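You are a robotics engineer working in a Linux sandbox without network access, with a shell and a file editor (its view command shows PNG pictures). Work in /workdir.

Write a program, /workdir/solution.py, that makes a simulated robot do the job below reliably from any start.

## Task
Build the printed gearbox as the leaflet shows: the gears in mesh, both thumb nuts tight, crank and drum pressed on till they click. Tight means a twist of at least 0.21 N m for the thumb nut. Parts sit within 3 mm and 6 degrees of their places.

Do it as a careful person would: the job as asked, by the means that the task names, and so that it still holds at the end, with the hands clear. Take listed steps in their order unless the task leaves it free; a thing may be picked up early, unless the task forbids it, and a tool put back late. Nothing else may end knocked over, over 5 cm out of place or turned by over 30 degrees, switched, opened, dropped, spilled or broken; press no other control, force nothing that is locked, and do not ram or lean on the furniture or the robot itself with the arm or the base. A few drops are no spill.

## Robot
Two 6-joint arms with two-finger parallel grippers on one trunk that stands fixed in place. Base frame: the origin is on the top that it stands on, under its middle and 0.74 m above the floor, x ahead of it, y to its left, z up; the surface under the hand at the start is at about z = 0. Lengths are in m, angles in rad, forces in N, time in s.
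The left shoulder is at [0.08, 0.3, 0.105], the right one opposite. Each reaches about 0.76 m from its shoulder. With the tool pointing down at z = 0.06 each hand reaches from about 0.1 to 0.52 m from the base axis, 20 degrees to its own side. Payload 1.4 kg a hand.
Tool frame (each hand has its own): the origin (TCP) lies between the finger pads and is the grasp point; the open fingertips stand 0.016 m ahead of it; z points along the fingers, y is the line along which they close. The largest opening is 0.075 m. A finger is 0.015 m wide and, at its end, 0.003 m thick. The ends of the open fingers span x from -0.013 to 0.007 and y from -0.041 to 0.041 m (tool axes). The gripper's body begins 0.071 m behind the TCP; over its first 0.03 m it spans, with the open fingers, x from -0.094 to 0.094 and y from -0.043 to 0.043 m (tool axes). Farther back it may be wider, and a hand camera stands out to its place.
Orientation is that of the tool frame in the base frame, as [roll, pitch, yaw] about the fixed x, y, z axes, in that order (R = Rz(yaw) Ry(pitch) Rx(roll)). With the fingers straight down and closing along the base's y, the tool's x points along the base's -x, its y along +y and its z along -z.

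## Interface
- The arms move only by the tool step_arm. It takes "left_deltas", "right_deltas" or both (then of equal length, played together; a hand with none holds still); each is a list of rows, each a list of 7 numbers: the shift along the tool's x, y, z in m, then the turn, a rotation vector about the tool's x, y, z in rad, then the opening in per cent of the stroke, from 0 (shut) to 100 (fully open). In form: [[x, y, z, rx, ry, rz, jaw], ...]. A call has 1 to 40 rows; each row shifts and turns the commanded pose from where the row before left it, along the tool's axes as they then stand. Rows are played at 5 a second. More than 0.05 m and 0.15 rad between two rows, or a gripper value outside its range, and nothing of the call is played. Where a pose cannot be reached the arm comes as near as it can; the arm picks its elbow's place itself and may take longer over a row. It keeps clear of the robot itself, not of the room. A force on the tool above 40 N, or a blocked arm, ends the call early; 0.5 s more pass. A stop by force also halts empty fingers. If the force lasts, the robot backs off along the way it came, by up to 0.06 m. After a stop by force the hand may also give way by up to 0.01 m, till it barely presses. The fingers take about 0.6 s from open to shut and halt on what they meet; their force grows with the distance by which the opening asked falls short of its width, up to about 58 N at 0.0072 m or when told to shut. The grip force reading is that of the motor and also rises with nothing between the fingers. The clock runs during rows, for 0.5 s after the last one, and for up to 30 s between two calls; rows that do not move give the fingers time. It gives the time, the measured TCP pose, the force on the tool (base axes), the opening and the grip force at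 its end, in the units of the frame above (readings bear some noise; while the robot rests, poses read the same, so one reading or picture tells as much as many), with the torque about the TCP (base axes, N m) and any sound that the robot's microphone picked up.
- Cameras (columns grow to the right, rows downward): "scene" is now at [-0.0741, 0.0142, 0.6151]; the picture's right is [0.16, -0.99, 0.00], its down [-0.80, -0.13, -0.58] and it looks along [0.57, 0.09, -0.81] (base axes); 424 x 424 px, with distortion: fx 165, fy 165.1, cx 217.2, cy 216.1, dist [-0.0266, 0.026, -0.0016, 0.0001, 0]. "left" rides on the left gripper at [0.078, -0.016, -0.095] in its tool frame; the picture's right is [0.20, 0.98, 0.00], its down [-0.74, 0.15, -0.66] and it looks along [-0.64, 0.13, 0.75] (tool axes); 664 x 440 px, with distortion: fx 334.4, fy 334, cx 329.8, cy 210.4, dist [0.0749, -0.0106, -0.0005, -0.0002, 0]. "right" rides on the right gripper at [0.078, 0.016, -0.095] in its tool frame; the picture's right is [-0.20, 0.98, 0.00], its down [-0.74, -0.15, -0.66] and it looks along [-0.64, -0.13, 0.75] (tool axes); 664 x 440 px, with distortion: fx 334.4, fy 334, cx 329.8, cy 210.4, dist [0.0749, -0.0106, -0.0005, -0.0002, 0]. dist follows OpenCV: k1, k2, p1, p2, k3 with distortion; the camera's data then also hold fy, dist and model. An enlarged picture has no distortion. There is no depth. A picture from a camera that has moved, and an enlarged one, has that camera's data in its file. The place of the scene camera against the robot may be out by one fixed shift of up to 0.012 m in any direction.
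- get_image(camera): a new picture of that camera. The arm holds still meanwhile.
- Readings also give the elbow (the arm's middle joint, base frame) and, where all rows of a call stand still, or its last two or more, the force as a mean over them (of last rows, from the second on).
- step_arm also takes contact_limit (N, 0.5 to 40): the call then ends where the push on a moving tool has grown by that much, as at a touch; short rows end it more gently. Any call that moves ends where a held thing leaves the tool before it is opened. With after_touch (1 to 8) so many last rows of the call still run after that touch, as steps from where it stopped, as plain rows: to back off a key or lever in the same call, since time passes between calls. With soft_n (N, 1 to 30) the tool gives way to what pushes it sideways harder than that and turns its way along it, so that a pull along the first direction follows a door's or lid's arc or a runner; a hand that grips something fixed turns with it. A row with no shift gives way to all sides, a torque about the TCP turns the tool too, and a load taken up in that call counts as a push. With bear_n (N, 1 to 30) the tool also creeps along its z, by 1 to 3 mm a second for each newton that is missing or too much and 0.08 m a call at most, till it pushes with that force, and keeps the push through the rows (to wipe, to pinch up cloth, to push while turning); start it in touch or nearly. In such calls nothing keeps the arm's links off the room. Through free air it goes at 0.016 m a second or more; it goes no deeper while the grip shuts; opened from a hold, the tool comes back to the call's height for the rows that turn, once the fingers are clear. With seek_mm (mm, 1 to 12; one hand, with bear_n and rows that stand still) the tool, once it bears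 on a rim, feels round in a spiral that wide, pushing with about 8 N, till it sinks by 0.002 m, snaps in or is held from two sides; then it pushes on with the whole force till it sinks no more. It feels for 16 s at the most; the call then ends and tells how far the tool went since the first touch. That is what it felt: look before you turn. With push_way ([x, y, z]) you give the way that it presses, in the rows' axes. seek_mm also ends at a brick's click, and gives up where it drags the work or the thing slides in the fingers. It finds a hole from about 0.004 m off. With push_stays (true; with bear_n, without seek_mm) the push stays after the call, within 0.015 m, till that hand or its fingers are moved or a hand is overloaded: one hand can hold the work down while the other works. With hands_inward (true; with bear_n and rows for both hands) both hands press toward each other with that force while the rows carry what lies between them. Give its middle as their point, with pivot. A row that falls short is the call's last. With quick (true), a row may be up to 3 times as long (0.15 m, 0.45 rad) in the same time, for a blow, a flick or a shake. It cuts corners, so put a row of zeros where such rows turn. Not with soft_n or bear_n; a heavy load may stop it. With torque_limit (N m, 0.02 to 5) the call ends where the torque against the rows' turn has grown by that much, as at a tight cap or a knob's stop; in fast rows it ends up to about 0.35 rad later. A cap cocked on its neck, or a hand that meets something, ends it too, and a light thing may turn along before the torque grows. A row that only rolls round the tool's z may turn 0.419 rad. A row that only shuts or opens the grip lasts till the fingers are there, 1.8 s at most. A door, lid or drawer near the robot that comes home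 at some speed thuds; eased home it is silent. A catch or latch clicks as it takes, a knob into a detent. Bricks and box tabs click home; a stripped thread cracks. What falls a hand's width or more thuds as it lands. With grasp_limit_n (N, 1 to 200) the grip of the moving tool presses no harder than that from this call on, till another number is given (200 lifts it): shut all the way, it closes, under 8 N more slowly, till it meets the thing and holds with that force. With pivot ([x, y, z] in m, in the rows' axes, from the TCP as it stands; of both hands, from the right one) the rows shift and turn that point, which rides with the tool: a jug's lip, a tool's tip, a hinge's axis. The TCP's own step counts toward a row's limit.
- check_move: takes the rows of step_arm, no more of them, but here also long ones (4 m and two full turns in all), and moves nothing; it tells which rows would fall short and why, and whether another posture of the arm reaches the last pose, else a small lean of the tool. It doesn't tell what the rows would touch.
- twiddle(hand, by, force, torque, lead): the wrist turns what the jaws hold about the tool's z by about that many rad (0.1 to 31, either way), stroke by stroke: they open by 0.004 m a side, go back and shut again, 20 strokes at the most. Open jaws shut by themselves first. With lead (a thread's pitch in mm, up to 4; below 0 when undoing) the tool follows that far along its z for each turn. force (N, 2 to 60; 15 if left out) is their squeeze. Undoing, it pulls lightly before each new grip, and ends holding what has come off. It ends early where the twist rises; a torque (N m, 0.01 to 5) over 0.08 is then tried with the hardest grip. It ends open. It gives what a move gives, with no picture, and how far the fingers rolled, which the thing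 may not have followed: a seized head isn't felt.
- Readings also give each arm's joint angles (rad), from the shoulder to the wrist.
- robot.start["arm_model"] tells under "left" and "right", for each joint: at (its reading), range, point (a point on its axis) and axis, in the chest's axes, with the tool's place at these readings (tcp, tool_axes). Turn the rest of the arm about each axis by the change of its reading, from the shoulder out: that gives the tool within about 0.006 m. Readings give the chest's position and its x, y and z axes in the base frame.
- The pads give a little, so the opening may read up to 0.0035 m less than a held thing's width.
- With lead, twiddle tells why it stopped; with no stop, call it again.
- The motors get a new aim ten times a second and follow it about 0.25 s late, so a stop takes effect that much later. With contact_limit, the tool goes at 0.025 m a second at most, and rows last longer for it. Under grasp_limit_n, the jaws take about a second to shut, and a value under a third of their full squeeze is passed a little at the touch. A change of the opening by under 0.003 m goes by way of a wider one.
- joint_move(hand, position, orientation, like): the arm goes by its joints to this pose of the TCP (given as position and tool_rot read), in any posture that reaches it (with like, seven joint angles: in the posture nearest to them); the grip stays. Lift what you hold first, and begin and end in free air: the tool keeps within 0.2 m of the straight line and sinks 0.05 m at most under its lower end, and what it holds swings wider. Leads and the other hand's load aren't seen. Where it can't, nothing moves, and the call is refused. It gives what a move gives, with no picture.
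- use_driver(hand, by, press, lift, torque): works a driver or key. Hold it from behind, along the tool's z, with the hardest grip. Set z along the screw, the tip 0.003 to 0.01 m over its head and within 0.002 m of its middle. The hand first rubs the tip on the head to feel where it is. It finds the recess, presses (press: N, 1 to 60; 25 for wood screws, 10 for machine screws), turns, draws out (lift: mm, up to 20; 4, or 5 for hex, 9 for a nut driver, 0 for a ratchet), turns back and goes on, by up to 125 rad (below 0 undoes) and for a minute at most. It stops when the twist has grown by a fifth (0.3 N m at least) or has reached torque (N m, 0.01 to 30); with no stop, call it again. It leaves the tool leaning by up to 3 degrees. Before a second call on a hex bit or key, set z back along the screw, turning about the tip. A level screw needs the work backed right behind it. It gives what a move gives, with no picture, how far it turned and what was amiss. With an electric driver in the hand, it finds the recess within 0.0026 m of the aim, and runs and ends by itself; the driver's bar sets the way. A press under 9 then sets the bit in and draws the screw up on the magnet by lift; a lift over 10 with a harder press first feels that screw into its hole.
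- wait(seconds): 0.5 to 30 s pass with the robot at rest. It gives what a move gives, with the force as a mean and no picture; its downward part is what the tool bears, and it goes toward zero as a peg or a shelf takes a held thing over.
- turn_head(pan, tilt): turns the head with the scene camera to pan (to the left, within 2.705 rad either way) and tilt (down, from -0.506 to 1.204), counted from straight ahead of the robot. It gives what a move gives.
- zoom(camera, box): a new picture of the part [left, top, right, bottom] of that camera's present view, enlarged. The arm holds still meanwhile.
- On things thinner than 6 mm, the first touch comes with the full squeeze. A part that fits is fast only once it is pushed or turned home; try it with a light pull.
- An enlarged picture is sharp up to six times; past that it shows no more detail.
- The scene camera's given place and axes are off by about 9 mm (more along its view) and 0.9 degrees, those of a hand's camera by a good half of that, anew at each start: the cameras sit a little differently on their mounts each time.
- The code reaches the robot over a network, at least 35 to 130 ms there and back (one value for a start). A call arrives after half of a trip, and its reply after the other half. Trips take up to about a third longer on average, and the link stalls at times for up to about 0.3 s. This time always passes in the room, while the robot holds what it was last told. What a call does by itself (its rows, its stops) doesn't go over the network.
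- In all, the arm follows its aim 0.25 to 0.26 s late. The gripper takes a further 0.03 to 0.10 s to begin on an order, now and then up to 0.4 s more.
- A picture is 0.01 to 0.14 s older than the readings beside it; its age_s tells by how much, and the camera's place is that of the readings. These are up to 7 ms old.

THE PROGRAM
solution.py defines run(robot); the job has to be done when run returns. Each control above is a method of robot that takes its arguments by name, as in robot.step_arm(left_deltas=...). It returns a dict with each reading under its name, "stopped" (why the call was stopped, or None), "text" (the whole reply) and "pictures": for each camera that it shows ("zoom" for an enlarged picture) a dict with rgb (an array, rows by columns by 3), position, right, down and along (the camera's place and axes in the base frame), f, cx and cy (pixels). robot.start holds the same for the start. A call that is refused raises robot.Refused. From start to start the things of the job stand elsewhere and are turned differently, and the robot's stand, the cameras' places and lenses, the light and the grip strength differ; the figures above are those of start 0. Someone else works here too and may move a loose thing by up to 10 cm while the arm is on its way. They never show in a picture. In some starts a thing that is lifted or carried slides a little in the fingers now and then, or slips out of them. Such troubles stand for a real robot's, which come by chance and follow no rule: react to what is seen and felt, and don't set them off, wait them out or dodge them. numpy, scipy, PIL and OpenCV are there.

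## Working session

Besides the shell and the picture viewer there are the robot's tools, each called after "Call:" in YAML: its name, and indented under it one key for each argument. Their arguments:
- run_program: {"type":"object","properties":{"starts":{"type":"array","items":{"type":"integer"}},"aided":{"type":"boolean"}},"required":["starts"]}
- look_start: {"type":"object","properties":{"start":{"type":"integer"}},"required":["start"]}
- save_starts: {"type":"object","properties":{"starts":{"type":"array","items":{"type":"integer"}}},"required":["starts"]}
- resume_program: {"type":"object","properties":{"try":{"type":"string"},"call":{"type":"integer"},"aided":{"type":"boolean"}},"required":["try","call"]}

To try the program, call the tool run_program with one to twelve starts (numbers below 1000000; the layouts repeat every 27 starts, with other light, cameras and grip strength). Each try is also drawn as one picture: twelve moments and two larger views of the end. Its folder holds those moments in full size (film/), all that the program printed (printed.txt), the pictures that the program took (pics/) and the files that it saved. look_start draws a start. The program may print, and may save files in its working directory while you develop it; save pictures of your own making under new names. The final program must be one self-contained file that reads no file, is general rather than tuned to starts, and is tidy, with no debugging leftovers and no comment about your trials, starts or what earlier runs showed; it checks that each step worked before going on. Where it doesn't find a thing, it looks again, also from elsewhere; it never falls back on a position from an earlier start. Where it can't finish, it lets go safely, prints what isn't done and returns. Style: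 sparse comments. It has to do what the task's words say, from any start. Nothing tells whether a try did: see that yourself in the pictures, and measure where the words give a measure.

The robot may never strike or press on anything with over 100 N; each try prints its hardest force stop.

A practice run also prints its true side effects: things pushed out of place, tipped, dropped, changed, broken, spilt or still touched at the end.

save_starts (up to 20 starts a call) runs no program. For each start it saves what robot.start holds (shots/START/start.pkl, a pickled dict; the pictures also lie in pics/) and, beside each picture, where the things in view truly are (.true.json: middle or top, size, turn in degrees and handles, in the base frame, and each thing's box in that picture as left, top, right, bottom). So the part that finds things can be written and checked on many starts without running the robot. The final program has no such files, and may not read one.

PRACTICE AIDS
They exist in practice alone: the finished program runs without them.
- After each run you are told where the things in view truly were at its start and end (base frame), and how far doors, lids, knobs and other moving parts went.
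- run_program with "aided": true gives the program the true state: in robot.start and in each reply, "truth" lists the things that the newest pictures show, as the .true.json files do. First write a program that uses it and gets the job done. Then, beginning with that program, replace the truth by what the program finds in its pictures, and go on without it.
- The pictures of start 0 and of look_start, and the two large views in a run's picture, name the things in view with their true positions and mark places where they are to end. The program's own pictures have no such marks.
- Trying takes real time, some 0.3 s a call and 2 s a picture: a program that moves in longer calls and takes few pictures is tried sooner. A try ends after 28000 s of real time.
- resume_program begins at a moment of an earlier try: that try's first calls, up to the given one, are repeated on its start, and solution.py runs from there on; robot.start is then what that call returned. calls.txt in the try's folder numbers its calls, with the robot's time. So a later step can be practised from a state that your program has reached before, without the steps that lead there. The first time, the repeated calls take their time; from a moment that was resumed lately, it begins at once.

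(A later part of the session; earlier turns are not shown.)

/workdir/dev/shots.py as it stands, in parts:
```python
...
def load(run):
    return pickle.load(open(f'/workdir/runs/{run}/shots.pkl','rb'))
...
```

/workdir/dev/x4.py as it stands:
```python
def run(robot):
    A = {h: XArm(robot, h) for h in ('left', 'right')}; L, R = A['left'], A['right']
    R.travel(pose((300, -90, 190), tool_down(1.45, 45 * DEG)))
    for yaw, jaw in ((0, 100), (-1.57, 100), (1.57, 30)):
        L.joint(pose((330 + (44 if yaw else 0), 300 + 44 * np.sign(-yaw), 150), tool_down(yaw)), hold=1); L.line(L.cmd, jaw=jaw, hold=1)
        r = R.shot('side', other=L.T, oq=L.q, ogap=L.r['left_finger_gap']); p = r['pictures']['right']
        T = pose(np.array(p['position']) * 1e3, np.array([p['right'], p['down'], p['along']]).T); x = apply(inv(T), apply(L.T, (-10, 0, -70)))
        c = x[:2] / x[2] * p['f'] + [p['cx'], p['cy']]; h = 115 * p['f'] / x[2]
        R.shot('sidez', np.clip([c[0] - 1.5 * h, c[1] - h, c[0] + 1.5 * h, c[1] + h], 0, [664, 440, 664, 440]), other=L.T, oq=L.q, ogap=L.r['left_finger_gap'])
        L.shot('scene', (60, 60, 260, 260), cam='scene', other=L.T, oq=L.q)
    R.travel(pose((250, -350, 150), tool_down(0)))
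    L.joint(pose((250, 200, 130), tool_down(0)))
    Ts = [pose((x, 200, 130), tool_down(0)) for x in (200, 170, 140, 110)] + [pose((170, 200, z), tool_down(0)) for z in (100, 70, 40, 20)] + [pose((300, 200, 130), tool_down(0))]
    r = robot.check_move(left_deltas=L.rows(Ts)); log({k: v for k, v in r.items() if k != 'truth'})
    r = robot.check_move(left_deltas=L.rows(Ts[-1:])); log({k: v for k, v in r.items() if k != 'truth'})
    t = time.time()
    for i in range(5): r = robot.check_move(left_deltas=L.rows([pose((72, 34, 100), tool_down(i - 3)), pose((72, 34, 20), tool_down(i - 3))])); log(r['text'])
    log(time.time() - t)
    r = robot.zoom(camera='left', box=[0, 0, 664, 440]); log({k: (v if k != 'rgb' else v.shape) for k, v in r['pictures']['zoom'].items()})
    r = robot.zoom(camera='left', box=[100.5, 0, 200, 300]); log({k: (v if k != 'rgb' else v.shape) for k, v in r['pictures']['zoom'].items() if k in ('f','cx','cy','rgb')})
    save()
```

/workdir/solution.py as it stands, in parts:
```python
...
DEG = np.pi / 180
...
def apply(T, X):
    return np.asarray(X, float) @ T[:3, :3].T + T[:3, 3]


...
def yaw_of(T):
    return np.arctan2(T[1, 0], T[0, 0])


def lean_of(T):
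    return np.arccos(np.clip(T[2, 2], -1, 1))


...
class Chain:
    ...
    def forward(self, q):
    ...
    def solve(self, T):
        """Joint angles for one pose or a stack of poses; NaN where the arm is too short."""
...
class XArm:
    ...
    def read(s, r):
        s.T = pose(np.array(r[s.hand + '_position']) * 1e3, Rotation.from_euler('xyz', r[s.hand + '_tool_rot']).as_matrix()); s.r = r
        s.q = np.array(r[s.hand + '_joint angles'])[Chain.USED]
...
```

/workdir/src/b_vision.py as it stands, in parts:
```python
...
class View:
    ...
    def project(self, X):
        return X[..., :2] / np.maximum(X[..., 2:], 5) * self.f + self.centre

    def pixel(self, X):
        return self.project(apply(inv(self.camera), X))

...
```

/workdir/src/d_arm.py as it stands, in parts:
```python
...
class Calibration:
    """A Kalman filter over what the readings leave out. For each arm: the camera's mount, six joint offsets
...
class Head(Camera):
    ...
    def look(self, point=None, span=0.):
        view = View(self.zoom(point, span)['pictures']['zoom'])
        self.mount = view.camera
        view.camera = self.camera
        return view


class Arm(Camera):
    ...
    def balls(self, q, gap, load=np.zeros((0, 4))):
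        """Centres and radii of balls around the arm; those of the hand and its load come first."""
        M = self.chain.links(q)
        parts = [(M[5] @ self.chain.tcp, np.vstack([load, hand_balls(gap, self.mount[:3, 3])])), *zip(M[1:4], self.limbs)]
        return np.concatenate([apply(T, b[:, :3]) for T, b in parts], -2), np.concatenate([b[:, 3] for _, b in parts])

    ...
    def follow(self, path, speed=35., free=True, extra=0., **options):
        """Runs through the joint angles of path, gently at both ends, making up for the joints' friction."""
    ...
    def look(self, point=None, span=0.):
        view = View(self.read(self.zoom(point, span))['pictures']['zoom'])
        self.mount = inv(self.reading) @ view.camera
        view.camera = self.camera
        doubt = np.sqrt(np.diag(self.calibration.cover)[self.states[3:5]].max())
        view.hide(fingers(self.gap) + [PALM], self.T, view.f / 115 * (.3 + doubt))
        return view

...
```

```bash
cd /workdir && cat src/c_parts.py src/d_arm.py
```

```text
def circle(r, z, x=0., y=0., n=40):
    a = np.arange(n) * 2 * np.pi / n
    return np.c_[x + r * np.cos(a), y + r * np.sin(a), np.full(n, z)]


def rod(r, z0, z1, c0=0., c1=0., x=0., y=0., n=40):
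    """A cylinder with the chamfers c0 and c1."""
    return np.vstack([circle(a, z, x, y, n) for a, z in ((r - c0, z0), (r, z0 + c0), (r, z1 - c1), (r - c1, z1))])


def box(xs, ys, zs):
    return np.array([(x, y, z) for x in xs for y in ys for z in zs], float)


def slab(x, y, z, c):
    return np.vstack([box((-x, x), (-y, y), (c, z - c)), box((c - x, x - c), (c - y, y - c), (0, z))])


def teeth(count, sections, z, phase=0.):
    """Sections of a tooth: radius, half width, half height."""
    one = np.vstack([box([r], (-w, w), (z - h, z + h)) for r, w, h in sections])
    return [apply(flat(0, 0, 0, phase + k * 2 * np.pi / count), one) for k in range(count)]


def wheel(z):
    return [rod(21.8, z, z + 10, .3, .3)] + teeth(20, [(21.3, 2.1, 3.3), (24.4, 1.8, 3.4), (27.4, .6, 3.5), (21.3, .3, 5), (25, .3, 4.4)], z + 5)


def pinion(z, phase=0.):
    return teeth(10, [(9, 1.3, 4.4), (12.3, 1.7, 4.1), (14.85, .5, 4.2), (9, .3, 5), (12.6, .3, 4.8)], z + 5, phase)


def solid(colour, hulls, holes=()):
    return Shape([(v, colour, False) for v in hulls], [(h, None) for h in holes])


PINS = dict(zip('ABCD', [(38.1 * (k - 1.5), 0.) for k in range(4)]))
POSTS = {'threaded 1': (-105.15, -17.), 'plain 1': (-105.15, 17.), 'plain 2': (105.15, -17.), 'threaded 2': (105.15, 17.)}
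SPOTS = {**PINS, **POSTS}
TOPS = {'A': 42, 'B': 54, 'C': 54, 'D': 42, 'threaded 1': 66, 'threaded 2': 66, 'plain 1': 54, 'plain 2': 54}
LABELS = [(np.array([(x0, -43, 12), (x0 + 44, -43, 12), (x0 + 44, -32, 12), (x0, -32, 12)]), c)
          for x0, c in ((-79.15, 'orange'), (35.15, 'green'))]

SHAPES = {
    'base': Shape([(slab(125, 45, 12, .5), 'grey', True)] + [(rod(4, 11, TOPS[k], 0, 1, *SPOTS[k], 24), None, False) for k in SPOTS], LABELS),
    'cover': Shape([(slab(118, 28, 8, .5), 'grey', True)], [(circle(8.6 if k in 'AD' else 4.6, 8, *SPOTS[k]), None) for k in SPOTS]),
    'pillar': solid('white', [rod(8, 0, 34, .5, .5)], [circle(4.75, 34)]),
    'long spacer': solid('black', [rod(8, 0, 22, .5, .5)], [circle(4.6, 22)]),
    'short spacer': solid('yellow', [rod(8, 0, 11, .5, .5)], [circle(4.75, 11)]),
    'thumb nut': solid('brass', [rod(13.25, 4.7, 14), rod(8, 0, 8)] + teeth(18, [(13.05, 1.7, 4.65), (14, .6, 4.65)], 9.35), [circle(4.35, 14)]),
    'winding drum': solid('green', [rod(20, 0, 3, .5, .5), rod(20, 15, 18, .5, .5), rod(14, 1, 17)], [circle(5.2, 18)]),
    'crank': solid('orange', [rod(11, 0, 12, .6, .6), rod(7, 0, 30, .5, 2, 28), box((8, 28), (-6.8, 6.8), (.5, 7.5))], [circle(5.2, 12)]),
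    'input pinion': solid('orange', [rod(9.45, 0, 10, .3, .3), rod(8, 9, 44.5, 0, .5), rod(4.8, 40, 56, 0, 1.3)] + pinion(0)),
    'output gear': solid('green', wheel(0) + [rod(8, 9, 22.2, 0, .6), rod(4.8, 20, 34, 0, 1.3)]),
    'double gear': solid('blue', wheel(0) + [rod(9.45, 9, 22, 0, .4)] + pinion(11.2, 9 * DEG), [circle(4.3, 22)]),
}


def fingers(gap):
    tip = np.vstack([box((-2.9, 7), (.45, 2.2), [16]), box((-33.2, 7.7), (.75, 9.65), [-25])])
    root = np.vstack([box((-14.5, 7.2), (.75, .9), [2]), box((-58.3, 8.3), (2.65, 24.1), (-55.2, -75))])
    return [(v + (0, gap / 2, 0)) * (1, side, 1) for v in (tip, root) for side in (1, -1)]


PALM = box((-95, 12), (-56, 56), (-68, -90))


def hand_balls(gap, eye):
    """Balls (x, y, z, radius) over the fingers and around the gripper's body and its camera."""
    balls = []
    for z, back, thick, r in ((16, -5, 2.5, 0), (11, -9, 3.5, 0), (5, -14, 4.5, 0), (-2, -20, 6, 0), (-10, -27, 7.5, .5),
                              (-19, -36, 10, 1), (-29, -46, 13.5, 2), (-41, -60, 19, 4), (-55, -76, 24, 6)):
        xs = np.linspace(back, 7.5, min(int((7.5 - back) / 7) + 2, 7))
        balls += [(x, side * (gap / 2 + y), z, r) for x in xs for y in (.5, thick) for side in (1, -1)]
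    balls += [(x, y, -78, 20) for x in (-84, -56, -28, 0) for y in (-42, -14, 14, 42)]
    balls += [(-44, 0, -108, 38), (-44, 0, -140, 38), (*eye, 24), (50, eye[1], -100, 15), (25, eye[1], -100, 15)]
    return np.array(balls)


class Stopped(Exception):
    """A move ended before its goal."""


class Calibration:
    """A Kalman filter over what the readings leave out. For each arm: the camera's mount, six joint offsets
    and three sags. Then the scene camera's mount, and the turn and place of the gearbox base."""
    BASE = slice(36, 39)

    def __init__(self):
        arm = np.r_[[.5 * DEG] * 3, 3.5, 3.5, 4.5, np.array([2.5] * 6 + [1.3, 1.3, 1.]) * DEG]
        self.x, self.cover = np.zeros(39), np.diag(np.r_[arm, arm, [.8 * DEG] * 3, 7, 7, 10, 0, 0, 0] ** 2)

    @property
    def base(self):
        yaw, x, y = self.x[self.BASE]
        return flat(x, y, 0, yaw)

    def set_base(self, T):
        self.x[self.BASE], self.cover[self.BASE], self.cover[:, self.BASE] = (yaw_of(T), *T[:2, 3]), 0, 0
        self.loosen_base(10, 40)

    def loosen_base(self, degrees, mm):
        self.cover[self.BASE, self.BASE] += np.diag([degrees * DEG, mm, mm]) ** 2

    def update(self, H, miss, noise):
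        S = H @ self.cover @ H.T
        surprise = miss @ np.linalg.solve(S + noise, miss) / len(miss)
        gain = np.linalg.solve(S + noise * max(1, surprise / 3), H @ self.cover).T
        self.x += gain @ miss
        self.cover -= gain @ H @ self.cover
        self.cover = (self.cover + self.cover.T) / 2


class Camera:
    """A camera whose true pose is learnt from what it sees."""

    def __init__(self, robot, name, calibration, states):
        self.robot, self.name, self.calibration, self.states = robot, name, calibration, states
        self.lens = robot.start['pictures'][name]

    @property
    def slip(self):
        return untwist(self.calibration.x[self.states[:6]])

    def zoom(self, point, span):
        """The whole picture, or span mm around a point."""
        lens, size = self.lens, np.array(self.lens['rgb'].shape[1::-1])
        corner, extent = np.zeros(2), size
        if point is not None:
            X = apply(inv(self.camera), point)
            ray = X[:2] / max(X[2], 20)
            extent = size * np.clip(2 * span * lens['f'] / max(X[2], 20) / size[1], 1 / 6, 1)
            middle = ray * (1 + lens['dist'][0] * min(ray @ ray, 1)) * lens['f'] + (lens['cx'], lens['cy'])
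            corner = np.clip(middle - extent / 2, 0, size - extent)
        return self.robot.zoom(camera=self.name, box=[float(v) for v in (*corner, *(corner + extent))])

    def twists(self):
        """How the camera moves in the room with each state of the calibration."""
        G = np.zeros((6, len(self.calibration.x)))
        G[:, self.states[:6]] = adjoint(self.camera)
        return G

    def learn(self, view, fit, is_base=False):
        """Takes in the sight of the base, or of something upright on the table; gives its pose after that."""
        expected = self.calibration.base if is_base else flat(*fit.T[:2, 3], 0, yaw_of(fit.T))
        H = -adjoint(inv(expected)) @ self.twists()
        play = H[:, self.states[6:12]] * .13 * DEG
        if is_base:
            H[2:5, Calibration.BASE] = np.diag([1., 0, 0])
            H[3:5, -2:] = expected[:2, :2].T
        use = np.arange(6) if is_base else np.array([0, 1, 5])
        noise = fit.cover * (1 if is_base else 4) + play @ play.T + np.diag([.1 * DEG] * 3 + [.4] * 3) ** 2
        self.calibration.update(H[use], twist(inv(expected) @ fit.T)[use], noise[np.ix_(use, use)])
        seen = inv(view.camera) @ fit.T
        view.camera = self.camera
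        return view.camera @ seen


class Head(Camera):
    def __init__(self, robot, calibration):
        super().__init__(robot, 'scene', calibration, np.arange(30, 36))
        self.mount = camera_of(self.lens)

    @property
    def camera(self):
        return self.mount @ self.slip

    def look(self, point=None, span=0.):
        view = View(self.zoom(point, span)['pictures']['zoom'])
        self.mount = view.camera
        view.camera = self.camera
        return view


class Arm(Camera):
    """One arm and its camera. Its poses and joint angles are the true ones, as far as they are known."""
    LAG = np.array([.15, .35, .35, .5, .6, .7]) * DEG

    def __init__(self, robot, hand, calibration):
        super().__init__(robot, hand, calibration, np.arange(15) + (0 if hand == 'left' else 15))
        self.chain = Chain(robot.start['arm_model'][hand], np.array(robot.start['chest position']) * 1e3)
        self.read(robot.start)
        self.command, self.opening, self.bias, self.lag = self.reading, 75., np.zeros(6), np.zeros(6)
        self.mount = inv(self.reading) @ camera_of(self.lens)
        self.held = None
        self.limbs = self.cover_limbs()

    def cover_limbs(self):
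        """Balls (x, y, z, radius) around the upper arm, the forearm and the wrist in the square posture."""
        _, shoulder, elbow, pitch, hinge, roll = self.chain.points
        axis = np.array([roll[0], roll[1], hinge[2]])
        runs = [[(shoulder + 60 * UP, elbow, 6, 44)], [(elbow + 50 * UP, pitch, 7, 42)], [(pitch - 40 * UP, axis, 2, 38), (axis, axis + (76, 0, 0), 4, 40)]]
        return [np.vstack([np.c_[np.linspace(a, b, n), np.full(n, r)] for a, b, n, r in link]) for link in runs]

    def balls(self, q, gap, load=np.zeros((0, 4))):
        """Centres and radii of balls around the arm; those of the hand and its load come first."""
        M = self.chain.links(q)
        parts = [(M[5] @ self.chain.tcp, np.vstack([load, hand_balls(gap, self.mount[:3, 3])])), *zip(M[1:4], self.limbs)]
        return np.concatenate([apply(T, b[:, :3]) for T, b in parts], -2), np.concatenate([b[:, 3] for _, b in parts])

    def read(self, reply):
        get = lambda name: np.array(reply[f'{self.name}_{name}'])
        self.reading = pose(get('position') * 1e3, Rotation.from_euler('xyz', get('tool_rot')).as_matrix())
        self.angles = self.chain.solve(self.reading)
        if not np.abs(self.angles - get('joint angles')[Chain.USED]).max() < .05:
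            self.angles = get('joint angles')[Chain.USED]
        self.gap, self.force, self.torque = get('finger_gap') * 1e3, get('wrist_force'), get('torque')
        return reply

    def error(self, q):
        x = self.calibration.x[self.states[6:]]
        error = x[:6] + 0 * q
        error[..., 1:4] += x[6:9] * self.chain.levers(q)
        return error

    @property
    def q(self):
        return self.angles + self.error(self.angles)

    @property
    def T(self):
        return self.chain.forward(self.q)

    @property
    def eye(self):
        """The camera in the tool's frame."""
        return self.mount @ self.slip

    @property
    def camera(self):
        return self.T @ self.eye

    def margin(self, q):
        return self.chain.margin(q - self.error(q))

    def rows(self, poses):
        steps = [twist(inv(A) @ B) for A, B in zip([self.command, *poses], poses)]
        return [[*map(float, s[3:] / 1e3), *map(float, s[:3]), float(np.clip(self.opening / .75, 0, 100))] for s in steps]

    def play(self, poses, **options):
        reply = self.read(self.robot.step_arm(**{self.name + '_deltas': self.rows(poses)}, **options))
        self.command = poses[-1]
        if reply['stopped'] or 'out of reach' in reply['text']:
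            self.command = self.reading
            raise Stopped(reply['stopped'] or 'out of reach')
        return reply

    def follow(self, path, speed=35., free=True, extra=0., **options):
        """Runs through the joint angles of path, gently at both ends, making up for the joints' friction."""
        path = np.vstack([self.q, path])
        path = np.vstack([np.linspace(a, b, 8, endpoint=False) for a, b in zip(path, path[1:])] + [path[-1]])
        T = self.chain.forward(path)
        turn = np.linalg.norm(rotvec(T[:-1, :3, :3].swapaxes(1, 2) @ T[1:, :3, :3]), axis=1)
        run = np.r_[0, np.cumsum(np.maximum(np.linalg.norm(np.diff(T[:, :3, 3], axis=0), axis=1) / speed, turn / .11) + 1e-9)]
        count = int(run[-1] + 2) if run[-1] < 2 else int(run[-1] + 3.3)
        pace = np.minimum(.33 * np.minimum(np.arange(count) + 1, count - np.arange(count)), 1)
        goals = np.stack([np.interp(np.cumsum(pace) / pace.sum() * run[-1], run, q) for q in path.T], 1)
        aims = []
        for step, goal in zip(np.diff(goals, axis=0, prepend=path[:1]), goals):
            self.lag = np.clip(self.lag + 8 * step, -self.LAG, self.LAG)
            aims.append(goal - self.error(goal - self.error(goal)) + self.lag + self.bias)
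        aims = np.array(aims) + np.linspace(0, 1, count + 1)[1:, None] * extra
        poses = self.bridged(list(self.chain.forward(np.clip(aims, self.chain.limits[:, 0] + .004, self.chain.limits[:, 1] - .004))))
        for k in range(0, len(poses), 40):
            reply = self.play(poses[k:k + 40], **options)
        if free:
            self.bias = np.clip(self.bias + .35 * (path[-1] - self.q), -3 * DEG, 3 * DEG)
        return reply

    def bridged(self, poses):
        """Fills in rows wherever one would be too long."""
        filled = []
        for A, B in zip([self.command, *poses], poses):
            step = twist(inv(A) @ B)
            filled += list(between(A, B, int(max(np.linalg.norm(step[:3]) / .148, np.linalg.norm(step[3:]) / 49)) + 2)[1:])
        return filled

    def line(self, *poses, **options):
        """Straight moves through the poses."""
        way = [between(A, B, int(np.linalg.norm(twist(inv(A) @ B) * np.repeat([200, 1], 3)) / 12) + 2)[1:] for A, B in zip([self.T, *poses], poses)]
        path = self.chain.solve(np.concatenate(way))
        if self.margin(path).min() < -.02:
            raise Stopped('out of reach')
        return self.follow(path, **options)

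    def settle(self, T, point=(0, 0, 0), tolerance=.8, tries=4):
        """Nudges the tool till one of its points is over where it would be at T."""
        for _ in range(tries):
            miss = apply(T, point) - apply(self.T, point)
            if np.hypot(*miss[:2]) < tolerance and abs(miss[2]) < 2.5:
                break
            self.line(T, speed=15)

    def grip(self, opening):
        self.opening = opening
        self.play([self.command])
        if opening > 0:
            self.held = None

    def look(self, point=None, span=0.):
        view = View(self.read(self.zoom(point, span))['pictures']['zoom'])
        self.mount = inv(self.reading) @ view.camera
        view.camera = self.camera
        doubt = np.sqrt(np.diag(self.calibration.cover)[self.states[3:5]].max())
        view.hide(fingers(self.gap) + [PALM], self.T, view.f / 115 * (.3 + doubt))
        return view

    def twists(self):
        points, axes = self.chain.lines(self.q)
        joints = np.c_[axes, np.cross(points, axes)].T
        G = super().twists()
        G[:, self.states[6:]] = np.c_[joints, joints[:, 1:4] * self.chain.levers(self.angles)]
        return G

    def find_fingers(self, view):
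        """Fixes the camera's mount by the outline of the open fingers."""
        blind, view.blind = view.blind, 0 * view.blind
        view.hide([PALM], self.T, 25)
        shape = Shape([(v, 'black', False) for v in fingers(self.gap)])
        fit = max((Fit(view, shape, self.T, (.5, .5, .5, 4, 4, 4), reach) for reach in (24, 12)), key=lambda f: f.count)
        view.blind = blind
        if fit.share < .5:
            return False
        H = np.zeros((6, len(self.calibration.x)))
        H[:, self.states[:6]] = -adjoint(self.eye)
        self.calibration.update(H, twist(inv(self.T) @ fit.T), fit.cover + np.diag([.5 * DEG] * 3 + [.7, .4, 1.2]) ** 2)
        view.camera = self.camera
        return True
```

```bash
cd /workdir && cat src/e_find.py dev/lib.py dev/t2.py dev/shots.py
```

```text
COLOUR = {kind: COLOURS[shape.colours[0]] for kind, shape in SHAPES.items()}
SILHOUETTES = {**SHAPES, 'base': solid('grey', [slab(125, 45, 12, .5)])}
# The turn after which a part looks the same again; 0 for a round one.
PERIOD = {'base': 360, 'cover': 180, 'crank': 360, 'thumb nut': 20, 'input pinion': 36, 'output gear': 18, 'double gear': 36}
TURNS = {'base': np.arange(0, 180, 6), 'cover': np.arange(0, 180, 5), 'crank': np.arange(0, 360, 20)}


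def glimpse(view, kind, guesses, radius):
    """The best silhouette within radius mm of any of the guessed poses: its score and its pose."""
    shape, best = SILHOUETTES[kind], (0., guesses[0])
    for T in guesses:
        middle = apply(T, shape.middle)
        depth = apply(inv(view.camera), middle)[2]
        if depth < shape.radius * .5 + 50:
            continue
        scores, pixels = match(view, shape, T, COLOUR[kind], radius * view.f / depth)
        at = np.unravel_index(scores.argmax(), scores.shape)
        if scores[at] > best[0]:
            best = scores[at], shifted(T, view.ground(pixels[at], middle[2]) - middle)
    return best


def glimpses(view, kind, allowed, rest=np.eye(4), turns=None):
    """Scores and poses of all that looks like this kind, wherever allowed(points) holds."""
    shape = SILHOUETTES[kind]
    height = apply(rest, shape.middle)[2]
    rows, columns = np.nonzero(((view.colour(COLOUR[kind]) > .6) & (view.blind == 0))[::2, ::2])
    points = view.ground(2. * np.c_[columns, rows], height)
    points = points[allowed(points)]
    step = max(40, shape.radius * .7)
    cells, counts = np.unique(np.round(points[:, :2] / step), axis=0, return_counts=True)
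    found = []
    for (x, y), count in zip(cells * step, counts):
        scale = view.f / apply(inv(view.camera), (x, y, 0))[2]
        if count * 4 < .25 * (min(shape.radius, 60) * scale) ** 2:
            continue
        yaws = np.array(TURNS.get(kind, [0]) if turns is None else turns) * DEG
        guesses = flat(x, y, 0, yaws) @ pose(-apply(rest, shape.middle) * (1, 1, 0)) @ rest
        score, T = glimpse(view, kind, guesses, step * .7)
        if score > .2:
            score, T = glimpse(view, kind, [T], 6)
        if score > .3 and allowed(apply(T, shape.middle)[None])[0]:
            found.append((score, T))
    return found


def middle_of(kind, T):
    return apply(T, SHAPES[kind].middle)


def distinct(sights):
    """Of sights (score, kind, pose, ...) at one place, the best."""
    kept = []
    for sight in sorted(sights, key=lambda s: -s[0]):
        room = lambda s: min(np.ptp(SHAPES[s[1]].vertices[:, 1]) / 2, 28)
        if all(np.hypot(*(middle_of(*sight[1:3]) - middle_of(*s[1:3]))[:2]) > room(sight) + room(s) for s in kept):
            kept.append(sight)
    return kept
import os, glob
os.environ['OMP_NUM_THREADS']='1'; os.environ['OPENBLAS_NUM_THREADS']='1'
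for _f in sorted(glob.glob('/workdir/src/[a-y]_*.py')): exec(compile(open(_f).read(), _f, 'exec'))
from shots import load, pic, mont
import pickle, time, sys
np.set_printoptions(precision=2, suppress=True, linewidth=200)
RUNS=['007_start1','007_start6','007_start8','008_start3','008_start12','008_start13','008_start16']
def show(view, fits, scale=1, crop=None, gamma=.7):
    im = cv2.resize((255*(view.rgb/255.)**gamma).astype(np.uint8), None, fx=scale, fy=scale, interpolation=cv2.INTER_CUBIC)
    b = cv2.resize(view.blind, im.shape[1::-1]) > 0; im[b] = im[b] * .7 + np.array([50, 0, 0])
    allp=[]
    for f in fits:
        if not hasattr(f, 'X'): continue
        P = view.pixel(apply(f.T, f.X)); allp.append(P)
        for p, m, w, c in zip(P, f.miss, f.weight, f.colour):
            col = (255, 0, 0) if abs(m) > 1.2 or w < .2 else (0, 255, 255) if c >= 0 else (255, 255, 0)
            x, y = np.round((p + .5) * scale - .5).astype(int); im[max(y,0):y + 2, max(x,0):x + 2] = col
    if crop and allp:
        P = np.vstack(allp) * scale; c = (P.min(0) + P.max(0)) / 2
        im = cv2.getRectSubPix(im, (crop, crop), (float(int(c[0])), float(int(c[1]))))
    return im
def undist(p):
    if 'dist' not in p: return p
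    K=np.array([[p['f'],0,p['cx']],[0,p['fy'],p['cy']],[0,0,1]]);K2=K.copy();K2[1,1]=p['f']
    q={k:v for k,v in p.items() if k!='dist'}; q['rgb']=cv2.undistort(p['rgb'],K,np.array(p['dist'],float),None,K2); return q
from lib import *
class FakeRobot:
    def __init__(s,start): s.start=start
def hide_arms(v,arms,r):
    for a in arms:
        a.read(r) if a.name+'_position' in r else None
        C,R=a.balls(a.q,75); X=apply(inv(v.camera),C); P=v.project(X)
        for p,x,rr in zip(P,X,R):
            if x[2]>60: cv2.circle(v.blind,tuple(np.round(p).astype(int).tolist()),int((rr+12)*v.f*np.linalg.norm(x)/x[2]**2),1,-1)
for run in RUNS[int(sys.argv[1])::2]:
    S=load(run); st=S[0][1]; things=S[-1][1]['things']; cal=Calibration(); arms=[Arm(FakeRobot(st),h,cal) for h in('left','right')]
    t0=time.time(); views=[]
    for n,r in S:
        if n.startswith(('tileB','tileC')): v=View(pic(r)); hide_arms(v,arms,r); views.append(v)
    lf=[t for t in things if 'leaflet' in t['name']]
    ok=lambda X:(X[:,0]>-80)&(X[:,0]<660)&(X[:,1]>-380)&(X[:,1]<640)
    sights=[(s,k,T) for v in views for k in SHAPES if k not in('base','cover') for s,T in glimpses(v,k,ok)]
    D=distinct(sights); print(run,'%.1fs'%(time.time()-t0))
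    tr=[t for t in things if t['name'] in SHAPES]; used=set(); line=[]
    for t in tr:
        c=np.array(t['centre'])*1e3; d=[np.hypot(*(middle_of(k,T)-c)[:2]) for s,k,T in D]; i=int(np.argmin(d))
        if d[i]<32: used.add(i); line.append('%s%s %.2f'%(t['name'][:8],'' if D[i][1]==t['name'] else '=>'+D[i][1].upper(),D[i][0]))
        else: line.append('MISSED %s %s'%(t['name'],c[:2]))
    print('  ',' | '.join(line)); print('   extra:',['%s %.2f %d,%d'%(k,s,*T[:2,3]) for i,(s,k,T) in enumerate(D) if i not in used and s>.4])
import pickle, numpy as np
from PIL import Image, ImageDraw
def load(run):
    return pickle.load(open(f'/workdir/runs/{run}/shots.pkl','rb'))
def pic(r):
    return list(r['pictures'].values())[0]
def mont(items, out, cols=2, scale=1.0, rot=True):
    ims=[]
    for n,a in items:
        i=Image.fromarray(a)
        if rot: i=i.rotate(180)
        i=i.resize((int(i.width*scale),int(i.height*scale)),Image.LANCZOS)
        ImageDraw.Draw(i).text((3,3),n,fill=(255,255,0)); ims.append(i)
    w=max(i.width for i in ims);h=max(i.height for i in ims)
    M=Image.new('RGB',(w*cols,h*((len(ims)+cols-1)//cols)))
    for k,i in enumerate(ims): M.paste(i,((k%cols)*w,(k//cols)*h))
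    M.save(out)
```

View /workdir/start0/pics/000_scene.png

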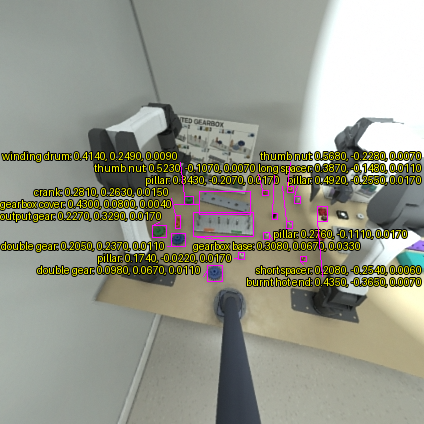

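```bash
cd /workdir && ls pics shots/0 shots/0/pics runs runs/010* && cat dev/xlib2.py dev/x3.py && python3 - <<'E'
import json,glob
f=sorted(glob.glob('/workdir/shots/0/pics/*scene*.true.json'))[0]
d=json.load(open(f))
print(type(d))
for t in (d if isinstance(d,list) else d.get('things',d)): print(t)
E
```

```text
pics:
a.png
b.png

runs:
001_start0
003_start0
005_start0
006_start0
007_start1
007_start6
007_start8
008_start12
008_start13
008_start16
008_start3
009_start7
010_start1
010_start8

runs/010_start1:
calls.txt
ctl.pkl
film
film.png
log.txt
pics
printed.txt
solution.py

runs/010_start8:
calls.txt
ctl.pkl
film
film.png
log.txt
pics
printed.txt
solution.py

shots/0:
pics
start.pkl

shots/0/pics:
000_left.json
000_left.png
000_left.true.json
000_right.json
000_right.png
000_right.true.json
000_scene.json
000_scene.png
000_scene.true.json
import time, pickle
np.set_printoptions(precision=2, suppress=True, linewidth=200)
LOG = open('log.txt', 'w')
def log(*a):
    print(*a, file=LOG, flush=True)
SHOTS = []
def save():
    pickle.dump(SHOTS, open('shots.pkl', 'wb'))
class XArm:
    def __init__(s, robot, hand):
        s.robot, s.hand = robot, hand
        s.chain = Chain(robot.start['arm_model'][hand], np.array(robot.start['chest position']) * 1e3)
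        s.read(robot.start); s.cmd, s.jaw = s.T.copy(), 100
    def read(s, r):
        s.T = pose(np.array(r[s.hand + '_position']) * 1e3, Rotation.from_euler('xyz', r[s.hand + '_tool_rot']).as_matrix()); s.r = r
        s.q = np.array(r[s.hand + '_joint angles'])[Chain.USED]
    def rows(s, Ts):
        out, P = [], s.cmd
        for T in Ts:
            D = inv(P) @ T; P = T
            out.append([*map(float, D[:3, 3] / 1e3), *map(float, rotvec(D[:3, :3])), s.jaw])
        return out
    def play(s, Ts, **kw):
        r = s.robot.step_arm(**{s.hand + '_deltas': s.rows(Ts)}, **kw)
        s.read(r); G = Ts[-1]
        extra = [l for l in r['text'].split('\n') if not l.startswith(('t:', 'left_', 'right_', 'chest', 'head', 'left joints allow', 'right joints allow'))]
        log(s.hand, 't %.1f' % r['t'], 'cmd', G[:3, 3], 'err', s.T[:3, 3] - G[:3, 3], 'rot', rotvec(s.T[:3, :3] @ G[:3, :3].T) / DEG, 'F', r[s.hand + '_wrist_force'], 'gap', r[s.hand + '_finger_gap'], r[s.hand + '_gripper_force'], r['stopped'], extra)
        s.cmd = s.T.copy() if r['stopped'] or 'out of reach' in r['text'] else G
        return r
    def line(s, T, step=30, hold=0, jaw=None, **kw):
        if jaw is not None: s.jaw = jaw
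        w = rotvec(s.cmd[:3, :3].T @ T[:3, :3]); d = T[:3, 3] - s.cmd[:3, 3]
        n = int(max(np.linalg.norm(d) / step, np.linalg.norm(w) / 0.14)) + 1
        return s.play([pose(s.cmd[:3, 3] + d * k / n, s.cmd[:3, :3] @ rot(w * k / n)) for k in range(1, n + 1)] + [T] * hold, **kw)
    def joint(s, T, hold=0, **kw):
        q0, q1 = s.chain.solve(s.cmd), s.chain.solve(T)
        for n in range(1, 39):
            Ts = [s.chain.forward(q0 + (q1 - q0) * k / n) for k in range(1, n + 1)]
            R = np.array(s.rows(Ts))
            if np.linalg.norm(R[:, :3], axis=1).max() < 0.04 and np.linalg.norm(R[:, 3:6], axis=1).max() < 0.145: break
        return s.play(Ts + [T] * hold, **kw)
    def shot(s, name, box=None, cam=None, **meta):
        cam = cam or s.hand
        r = s.robot.get_image(camera=cam) if box is None else s.robot.zoom(camera=cam, box=[int(b) for b in box])
        r = dict(r); r.update(T=s.T, q=s.q, hand=s.hand, cam=cam, cmd=s.cmd, gap=s.r[s.hand + '_finger_gap'], **meta)
        SHOTS.append((name, r)); log('shot', name)
        return r
    def high(s, T, z=125):
        yaw = np.arctan2(-T[1, 0], -T[0, 0])
        for dt in range(0, 40, 4):
            U = pose((T[0, 3], T[1, 3], max(z, T[2, 3])), T[:3, :3]); b = np.arctan2(*(T[:2, 3] - s.chain.foot)[::-1])
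            U[:3, :3] = rot(np.array([np.sin(b), -np.cos(b), 0]) * dt * DEG) @ T[:3, :3]
            if s.chain.margin(s.chain.solve(U)) > 0.02: return U
    def travel(s, T, hold=1):
        s.line(s.high(s.cmd)); s.joint(s.high(T)); return s.line(T, hold=hold)
def run(robot):
    A = {h: XArm(robot, h) for h in ('left', 'right')}; L, R = A['left'], A['right']
    SHOTS.append(('start', dict(robot.start)))
    things = {}
    def note(r):
        for t in r.get('truth', []): things[(t['name'], round(t['centre'][0], 2), round(t['centre'][1], 2))] = t
    note(robot.start)
    def boxof(p, X, half):
        T = pose(np.array(p['position']) * 1e3, np.array([p['right'], p['down'], p['along']]).T); x = apply(inv(T), X)
        c = x[:2] / x[2] * p['f'] + [p['cx'], p['cy']]; h = half * p['f'] / x[2]
        return c, h
    sc = robot.start['pictures']['scene']
    def tiles(tag, pts):
        for i, X in enumerate(pts):
            c, h = boxof(sc, X, 210); note(L.shot(tag + str(i), np.clip([c[0] - h, c[1] - h, c[0] + h, c[1] + h], 0, 424), cam='scene'))
    tiles('tileA', [(170, 330, 0), (440, 330, 0)])
    L.joint(pose((300, 80, 150), tool_down(-0.7))); R.joint(pose((200, -450, 150), tool_down(-0.8)))
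    tiles('tileB', [(170, 380, 0), (440, 380, 0)])
    L.joint(pose((240, 330, 170), tool_down(0.1)))
    tiles('tileC', [(170, 80, 0), (440, 80, 0), (170, -180, 0), (460, -180, 0)])
    note(L.shot('whole', cam='scene'))
    base = [t for t in things.values() if t['name'] == 'gearbox base'][0]
    B = flat(base['centre'][0] * 1e3, base['centre'][1] * 1e3, 0, base['yaw'] * DEG)
    rng = np.random.default_rng(int(base['centre'][0] * 1e3))
    def near(a, p, rel, tilts, lift):
        b = np.arctan2(*(p[:2] - a.chain.foot)[::-1])
        for t in tilts:
            T = pose(p, tool_down(b + rel, t * DEG))
            if min(a.chain.margin(a.chain.solve(shifted(T, UP * k))) for k in (0, lift)) > 0.04 and a.high(T) is not None: return T
    for a in (L, R):
        for i in range(7):
            p = apply(B, (rng.uniform(-100, 100), rng.uniform(-17, 17), rng.uniform(98, 115)))
            T = near(a, p, rng.uniform(-1.2, 1.2), [0, 10, 20, 30][i % 2:], 5)
            if T is None: continue
            a.travel(T); a.shot('base', B=B)
            if i == 3:
                for d in ((4, 0, 0), (0, 4, 0), (-4, 0, 0), (0, -4, 0), (0, 0, 6), (0, 0, -6)):
                    a.line(shifted(a.cmd, d), hold=1); a.shot('base', B=B, small=d)
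        for t in list(things.values()):
            p = np.array(t['centre']) * 1e3
            if t['name'] in ('gearbox base', 'gearbox leaflet', 'burnt hot end', 'new hot end', 'cooling fan'): continue
            if (np.hypot(*(p[:2] - L.chain.foot)) < np.hypot(*(p[:2] - R.chain.foot))) != (a is L): continue
            rad = np.hypot(*(p[:2] - a.chain.foot))
            p[2] = max(t['size'][2] * 1e3 + 40, 95 if np.hypot(*(p[:2] - B[:2, 3])) < 170 else 0)
            T = near(a, p, rng.uniform(-0.6, 0.6), [0, 10, 20, 30] if rad > 200 else [-10, -20, -30], 10)
            if T is None: log('skip', t); continue
            a.travel(T); r = a.shot('wide', thing=t)
            c, h = boxof(r['pictures'][a.hand], np.array(t['centre']) * 1e3, t['size'][0] * 500 + 25)
            if t['name'] != 'gearbox cover':
                try: a.shot('part', np.clip([c[0] - 1.5 * h, c[1] - h, c[0] + 1.5 * h, c[1] + h], 0, [664, 440, 664, 440]), thing=t)
                except Exception as e: log(e)
        a.travel(pose((250, 330 if a is L else -330, 160), tool_down(0)))
        for jaw in (100, 50, 22, 0):
            a.line(a.cmd, jaw=jaw, hold=2); a.shot('fingers'); a.shot('tips', (182, 110, 482, 300))
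        a.line(a.cmd, jaw=100, hold=2)
    R.travel(pose((290, -110, 150), tool_down(1.45, 42 * DEG)))
    for yaw, jaw in ((0, 100), (-0.78, 100), (-1.57, 100), (-1.57, 30), (-2.3, 30)):
        L.joint(pose((310, 120, 135), tool_down(yaw)), hold=1); L.line(L.cmd, jaw=jaw, hold=1); R.shot('side', other=L.T, ogap=L.r['left_finger_gap'])
    SHOTS.append(('things', dict(things=list(things.values()))))
    save()
<class 'dict'>
{'name': 'gearbox base', 'centre': [0.308, 0.067, 0.033], 'size': [0.25, 0.09, 0.066], 'yaw': -85.0, 'tilt': 0, 'foot_top_z': [0.0, 0.066], 'box': [193, 212, 253, 236]}
{'name': 'pillar', 'centre': [0.174, -0.022, 0.017], 'size': [0.016, 0.016, 0.034], 'yaw': 95.0, 'tilt': 0, 'foot_top_z': [0.0, 0.034], 'box': [238, 252, 244, 259]}
{'name': 'pillar', 'centre': [0.492, -0.255, 0.017], 'size': [0.016, 0.016, 0.034], 'yaw': 125.0, 'tilt': 0, 'foot_top_z': [0.0, 0.034], 'box': [294, 196, 300, 203]}
{'name': 'pillar', 'centre': [0.276, -0.111, 0.017], 'size': [0.016, 0.016, 0.034], 'yaw': -2.0, 'tilt': 0, 'foot_top_z': [0.0, 0.034], 'box': [263, 232, 269, 239]}
{'name': 'pillar', 'centre': [0.343, -0.207, 0.017], 'size': [0.016, 0.016, 0.034], 'yaw': 146.0, 'tilt': 0, 'foot_top_z': [0.0, 0.034], 'box': [286, 221, 292, 228]}
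{'name': 'short spacer', 'centre': [0.208, -0.254, 0.006], 'size': [0.016, 0.016, 0.011], 'yaw': 43.0, 'tilt': 0, 'foot_top_z': [0.0, 0.011], 'box': [300, 256, 306, 261]}
{'name': 'long spacer', 'centre': [0.387, -0.148, 0.011], 'size': [0.016, 0.016, 0.022], 'yaw': 50.0, 'tilt': 0, 'foot_top_z': [0.0, 0.022], 'box': [272, 213, 277, 219]}
{'name': 'double gear', 'centre': [0.205, 0.237, 0.011], 'size': [0.054, 0.054, 0.022], 'yaw': -8.0, 'tilt': 0, 'foot_top_z': [0.0, 0.022], 'box': [171, 233, 185, 246]}
{'name': 'double gear', 'centre': [0.098, 0.067, 0.011], 'size': [0.054, 0.054, 0.022], 'yaw': 64.0, 'tilt': 0, 'foot_top_z': [0.0, 0.022], 'box': [207, 265, 222, 281]}
{'name': 'output gear', 'centre': [0.227, 0.329, 0.017], 'size': [0.054, 0.054, 0.034], 'yaw': -158.0, 'tilt': 0, 'foot_top_z': [0.0, 0.034], 'box': [152, 225, 166, 237]}
{'name': 'gearbox cover', 'centre': [0.43, 0.08, 0.004], 'size': [0.236, 0.056, 0.008], 'yaw': 81.0, 'tilt': 0, 'foot_top_z': [0.0, 0.008], 'box': [199, 191, 250, 214]}
{'name': 'thumb nut', 'centre': [0.568, -0.228, 0.007], 'size': [0.028, 0.028, 0.014], 'yaw': 61.0, 'tilt': 0, 'foot_top_z': [0.0, 0.014], 'box': [287, 186, 293, 192]}
{'name': 'thumb nut', 'centre': [0.523, -0.107, 0.007], 'size': [0.028, 0.028, 0.014], 'yaw': -130.0, 'tilt': 0, 'foot_top_z': [0.0, 0.014], 'box': [262, 190, 268, 195]}
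{'name': 'crank', 'centre': [0.281, 0.263, 0.015], 'size': [0.046, 0.022, 0.03], 'yaw': 4.0, 'tilt': 0, 'foot_top_z': [0.0, 0.03], 'box': [175, 215, 180, 228]}
{'name': 'winding drum', 'centre': [0.414, 0.249, 0.009], 'size': [0.04, 0.04, 0.018], 'yaw': 68.0, 'tilt': 0, 'foot_top_z': [0.0, 0.018], 'box': [184, 196, 193, 204]}
{'name': 'burnt hot end', 'centre': [0.435, -0.365, 0.007], 'size': [0.03, 0.079, 0.014], 'yaw': -90.0, 'tilt': 0, 'foot_top_z': [0.0, 0.014], 'box': [317, 206, 327, 221]}
```

```bash
cd /workdir && cat > build.py <<'E'
"""build.py [final | dev/file.py ...] -> solution.py"""
import sys, glob, re
src = ''.join(open(f).read() for f in sorted(glob.glob('/workdir/src/[a-y]_*.py')))
if sys.argv[1:] == ['final']:
    src = ''.join(l for l in src.splitlines(True) if not l.rstrip().endswith('#DEV'))
else:
    src += '\n\n' + open('/workdir/dev/z_dev.py').read() + ''.join('\n\n' + open(f).read() for f in sys.argv[1:])
open('/workdir/solution.py', 'w').write(src)
compile(src, 'solution.py', 'exec')
print(src.count('\n'), 'lines')
E
cat > dev/z_dev.py <<'E'
import time, pickle, os, sys, traceback
np.set_printoptions(precision=1, suppress=True, linewidth=220)
LOG = open('log.txt', 'w')
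DEV = dict(t=0., calls=0, pics=0, truth=[], start=time.time())
def log(*a):
    print('[%d %.0fs]' % (DEV['calls'], DEV['t']), *['%.2f' % x if isinstance(x, (float, np.floating)) else x for x in a], file=LOG, flush=True)
def keep(name, obj):
    os.makedirs('keep', exist_ok=True)
    pickle.dump(obj, open('keep/%03d_%s.pkl' % (DEV['calls'], name), 'wb'))
def pz(T):
    return '(%.1f %.1f %.1f yaw %.1f lean %.1f)' % (*T[:3, 3], yaw_of(T) / DEG, lean_of(T) / DEG)
def show(view, fits, scale=1, crop=None, gamma=.7):
    im = cv2.resize((255*(view.rgb/255.)**gamma).astype(np.uint8), None, fx=scale, fy=scale, interpolation=cv2.INTER_CUBIC)
    b = cv2.resize(view.blind, im.shape[1::-1]) > 0; im[b] = im[b] * .7 + np.array([50, 0, 0])
    for f in fits:
        if not hasattr(f, 'X'): continue
        P = view.project(apply(f.M, f.X)) if hasattr(f, 'M') else view.pixel(apply(f.T, f.X))
        for p, m, w, c in zip(P, f.miss, f.weight, f.colour):
            col = (255, 0, 0) if abs(m) > 1.2 or w < .2 else (0, 255, 255) if c >= 0 else (255, 255, 0)
            x, y = np.round((p + .5) * scale - .5).astype(int); im[max(y,0):max(y + 2, 0), max(x,0):max(x + 2, 0)] = col
    return im
def snap(name, view, *fits):
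    os.makedirs('snap', exist_ok=True)
    cv2.imwrite('snap/%03d_%s.jpg' % (DEV['calls'], name.replace(' ', '_')), show(view, [f for f in fits if f is not None])[..., ::-1], [1, 90])
class Spy:
    def __init__(s, robot):
        s.robot, s.start, s.Refused = robot, robot.start, robot.Refused
        DEV['truth'] = robot.start.get('truth', [])
    def __getattr__(s, name):
        def call(**kw):
            r = getattr(s.robot, name)(**kw)
            DEV['calls'] += 1; DEV['t'] = r.get('t', DEV['t']); DEV['reply'] = r
            if r.get('truth'): DEV['truth'] = r['truth']
            if r.get('pictures'):
                os.makedirs('raw', exist_ok=True)
                p = dict(list(r['pictures'].values())[0]); p['rgb'] = cv2.imencode('.png', p['rgb'])[1]
                pickle.dump({**r, 'pictures': p}, open('raw/%03d.pkl' % DEV['calls'], 'wb'))
            extra = [l for l in r['text'].split('\n') if l and not l.startswith(('t:', 'left_', 'right_', 'chest', 'head', 'left joints allow', 'right joints allow'))]
            if name not in ('zoom', 'check_move') and (extra or r.get('stopped')):
                log('   <', name, {k: v for k, v in kw.items() if 'deltas' not in k}, r.get('stopped'), ' / '.join(extra)[:600])
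            return r
        return call
def truth(kind, near=None):
    name = {'base': 'gearbox base', 'cover': 'gearbox cover'}.get(kind, kind)
    c = [t for t in DEV['truth'] if t['name'] == name]
    if not c: return 'no truth'
    t = min(c, key=lambda t: 0 if near is None else np.linalg.norm(np.array(t['centre']) * 1e3 - near))
    d = np.array(t['centre']) * 1e3
    return 'truth %s%s yaw %s tilt %s' % (d, '' if near is None else ' err %s' % (near - d), t.get('yaw'), t.get('tilt'))
E
cat > dev/x6.py <<'E'
def run(robot):
    robot = Spy(robot); cal = Calibration(); head = Head(robot, cal); arms = [Arm(robot, h, cal) for h in ('left', 'right')]
    keep('start', dict(robot.start))
    for a in arms:
        up = np.array([0, -35, 75, 70, 90, 0]) * DEG
        r = a.follow(np.array([[0, -15, 100, 80, 90, 0], [0, -35, 85, 62, 90, 0]]) * DEG); log(a.name, pz(a.T), a.q / DEG)
    head.look()
    for p in ((300, 120), (120, -130), (120, 390), (470, -130), (470, 390)): head.look((*p, 0), 210)
E
cat > /tmp/t.py <<'E'
import sys; sys.path.insert(0,'/workdir/dev')
from lib import *
class R: start=pickle.load(open('/workdir/shots/0/start.pkl','rb'))
a=Arm(R,'left',Calibration())
print(a.chain.limits/DEG, a.q/DEG, a.chain.points, a.chain.fore, a.chain.upper, a.chain.drop, a.chain.wrist)
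for q in ([0,-15,100,80,90,0],[0,-35,85,62,90,0],[0,-35,75,70,90,0],[0,-35,100,45,90,0],[0,-45,110,45,90,0]):
    q=np.array(q)*DEG; T=a.chain.forward(q); C,Rr=a.balls(q,75); print(q/DEG,T[:3,3],np.arccos(-T[2,2])/DEG,'max x',(C[:,0]+Rr).max(),'min x',(C[:,0]-Rr).min(), 'max z',(C[:,2]+Rr).max(), a.chain.solve(T)/DEG)
E
python3 /tmp/t.py
```

```text
[[-148.    173.  ]
 [ -88.    118.  ]
 [  22.92  175.  ]
 [ -88.     88.  ]
 [   2.    178.  ]
 [-118.    118.  ]] [ 0.28 24.8  72.93 81.86 89.4   0.65] [[ 59.9  300.    64.  ]
 [ 79.9  299.99 104.9 ]
 [ 79.9  299.97 368.89]
 [324.94 299.97 428.92]
 [364.44 299.94 354.9 ]
 [324.86 299.96 319.62]] [245.04  60.04] 263.9861735158197 74.01933714092985 [ -43.93    0.02 -166.26]
[  0. -15. 100.  80.  90.   0.] [270.11 299.93 197.58] 14.99245792327229 max x 382.94204833229213 min x -34.78580385256129 max z 483.0558061164697 [  0.01 -15.02 100.02  80.01  90.     0.01]
[  0. -35.  85.  62.  90.   0.] [283.88 299.93 393.82] 67.99245776526452 max x 300.5954093858092 min x -145.65844744357082 max z 607.3107800771247 [  0.02 -35.02  85.02  62.    90.02   0.01]
[  0. -35.  75.  70.  90.   0.] [250.72 299.94 423.9 ] 69.9924577633636 max x 267.4698972416407 min x -151.8212891102695 max z 633.4753172095222 [  0.04 -35.02  75.03  70.    90.03   0.01]
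[  0. -35. 100.  45.  90.   0.] [335.91 299.93 355.57] 69.9924577633636 max x 352.6612791971108 min x -134.64998005507312 max z 565.1433627218659 [  0.01 -35.01 100.02  45.    90.01   0.01]
[  0. -45. 110.  45.  90.   0.] [300.66 299.93 325.99] 69.9924577633636 max x 317.4115335198535 min x -169.89972573233035 max z 535.5644630196034 [  0.02 -45.01 110.02  45.    90.01   0.01]
```

```bash
cd /workdir && python3 build.py dev/x6.py
```

```text
889 lines
```

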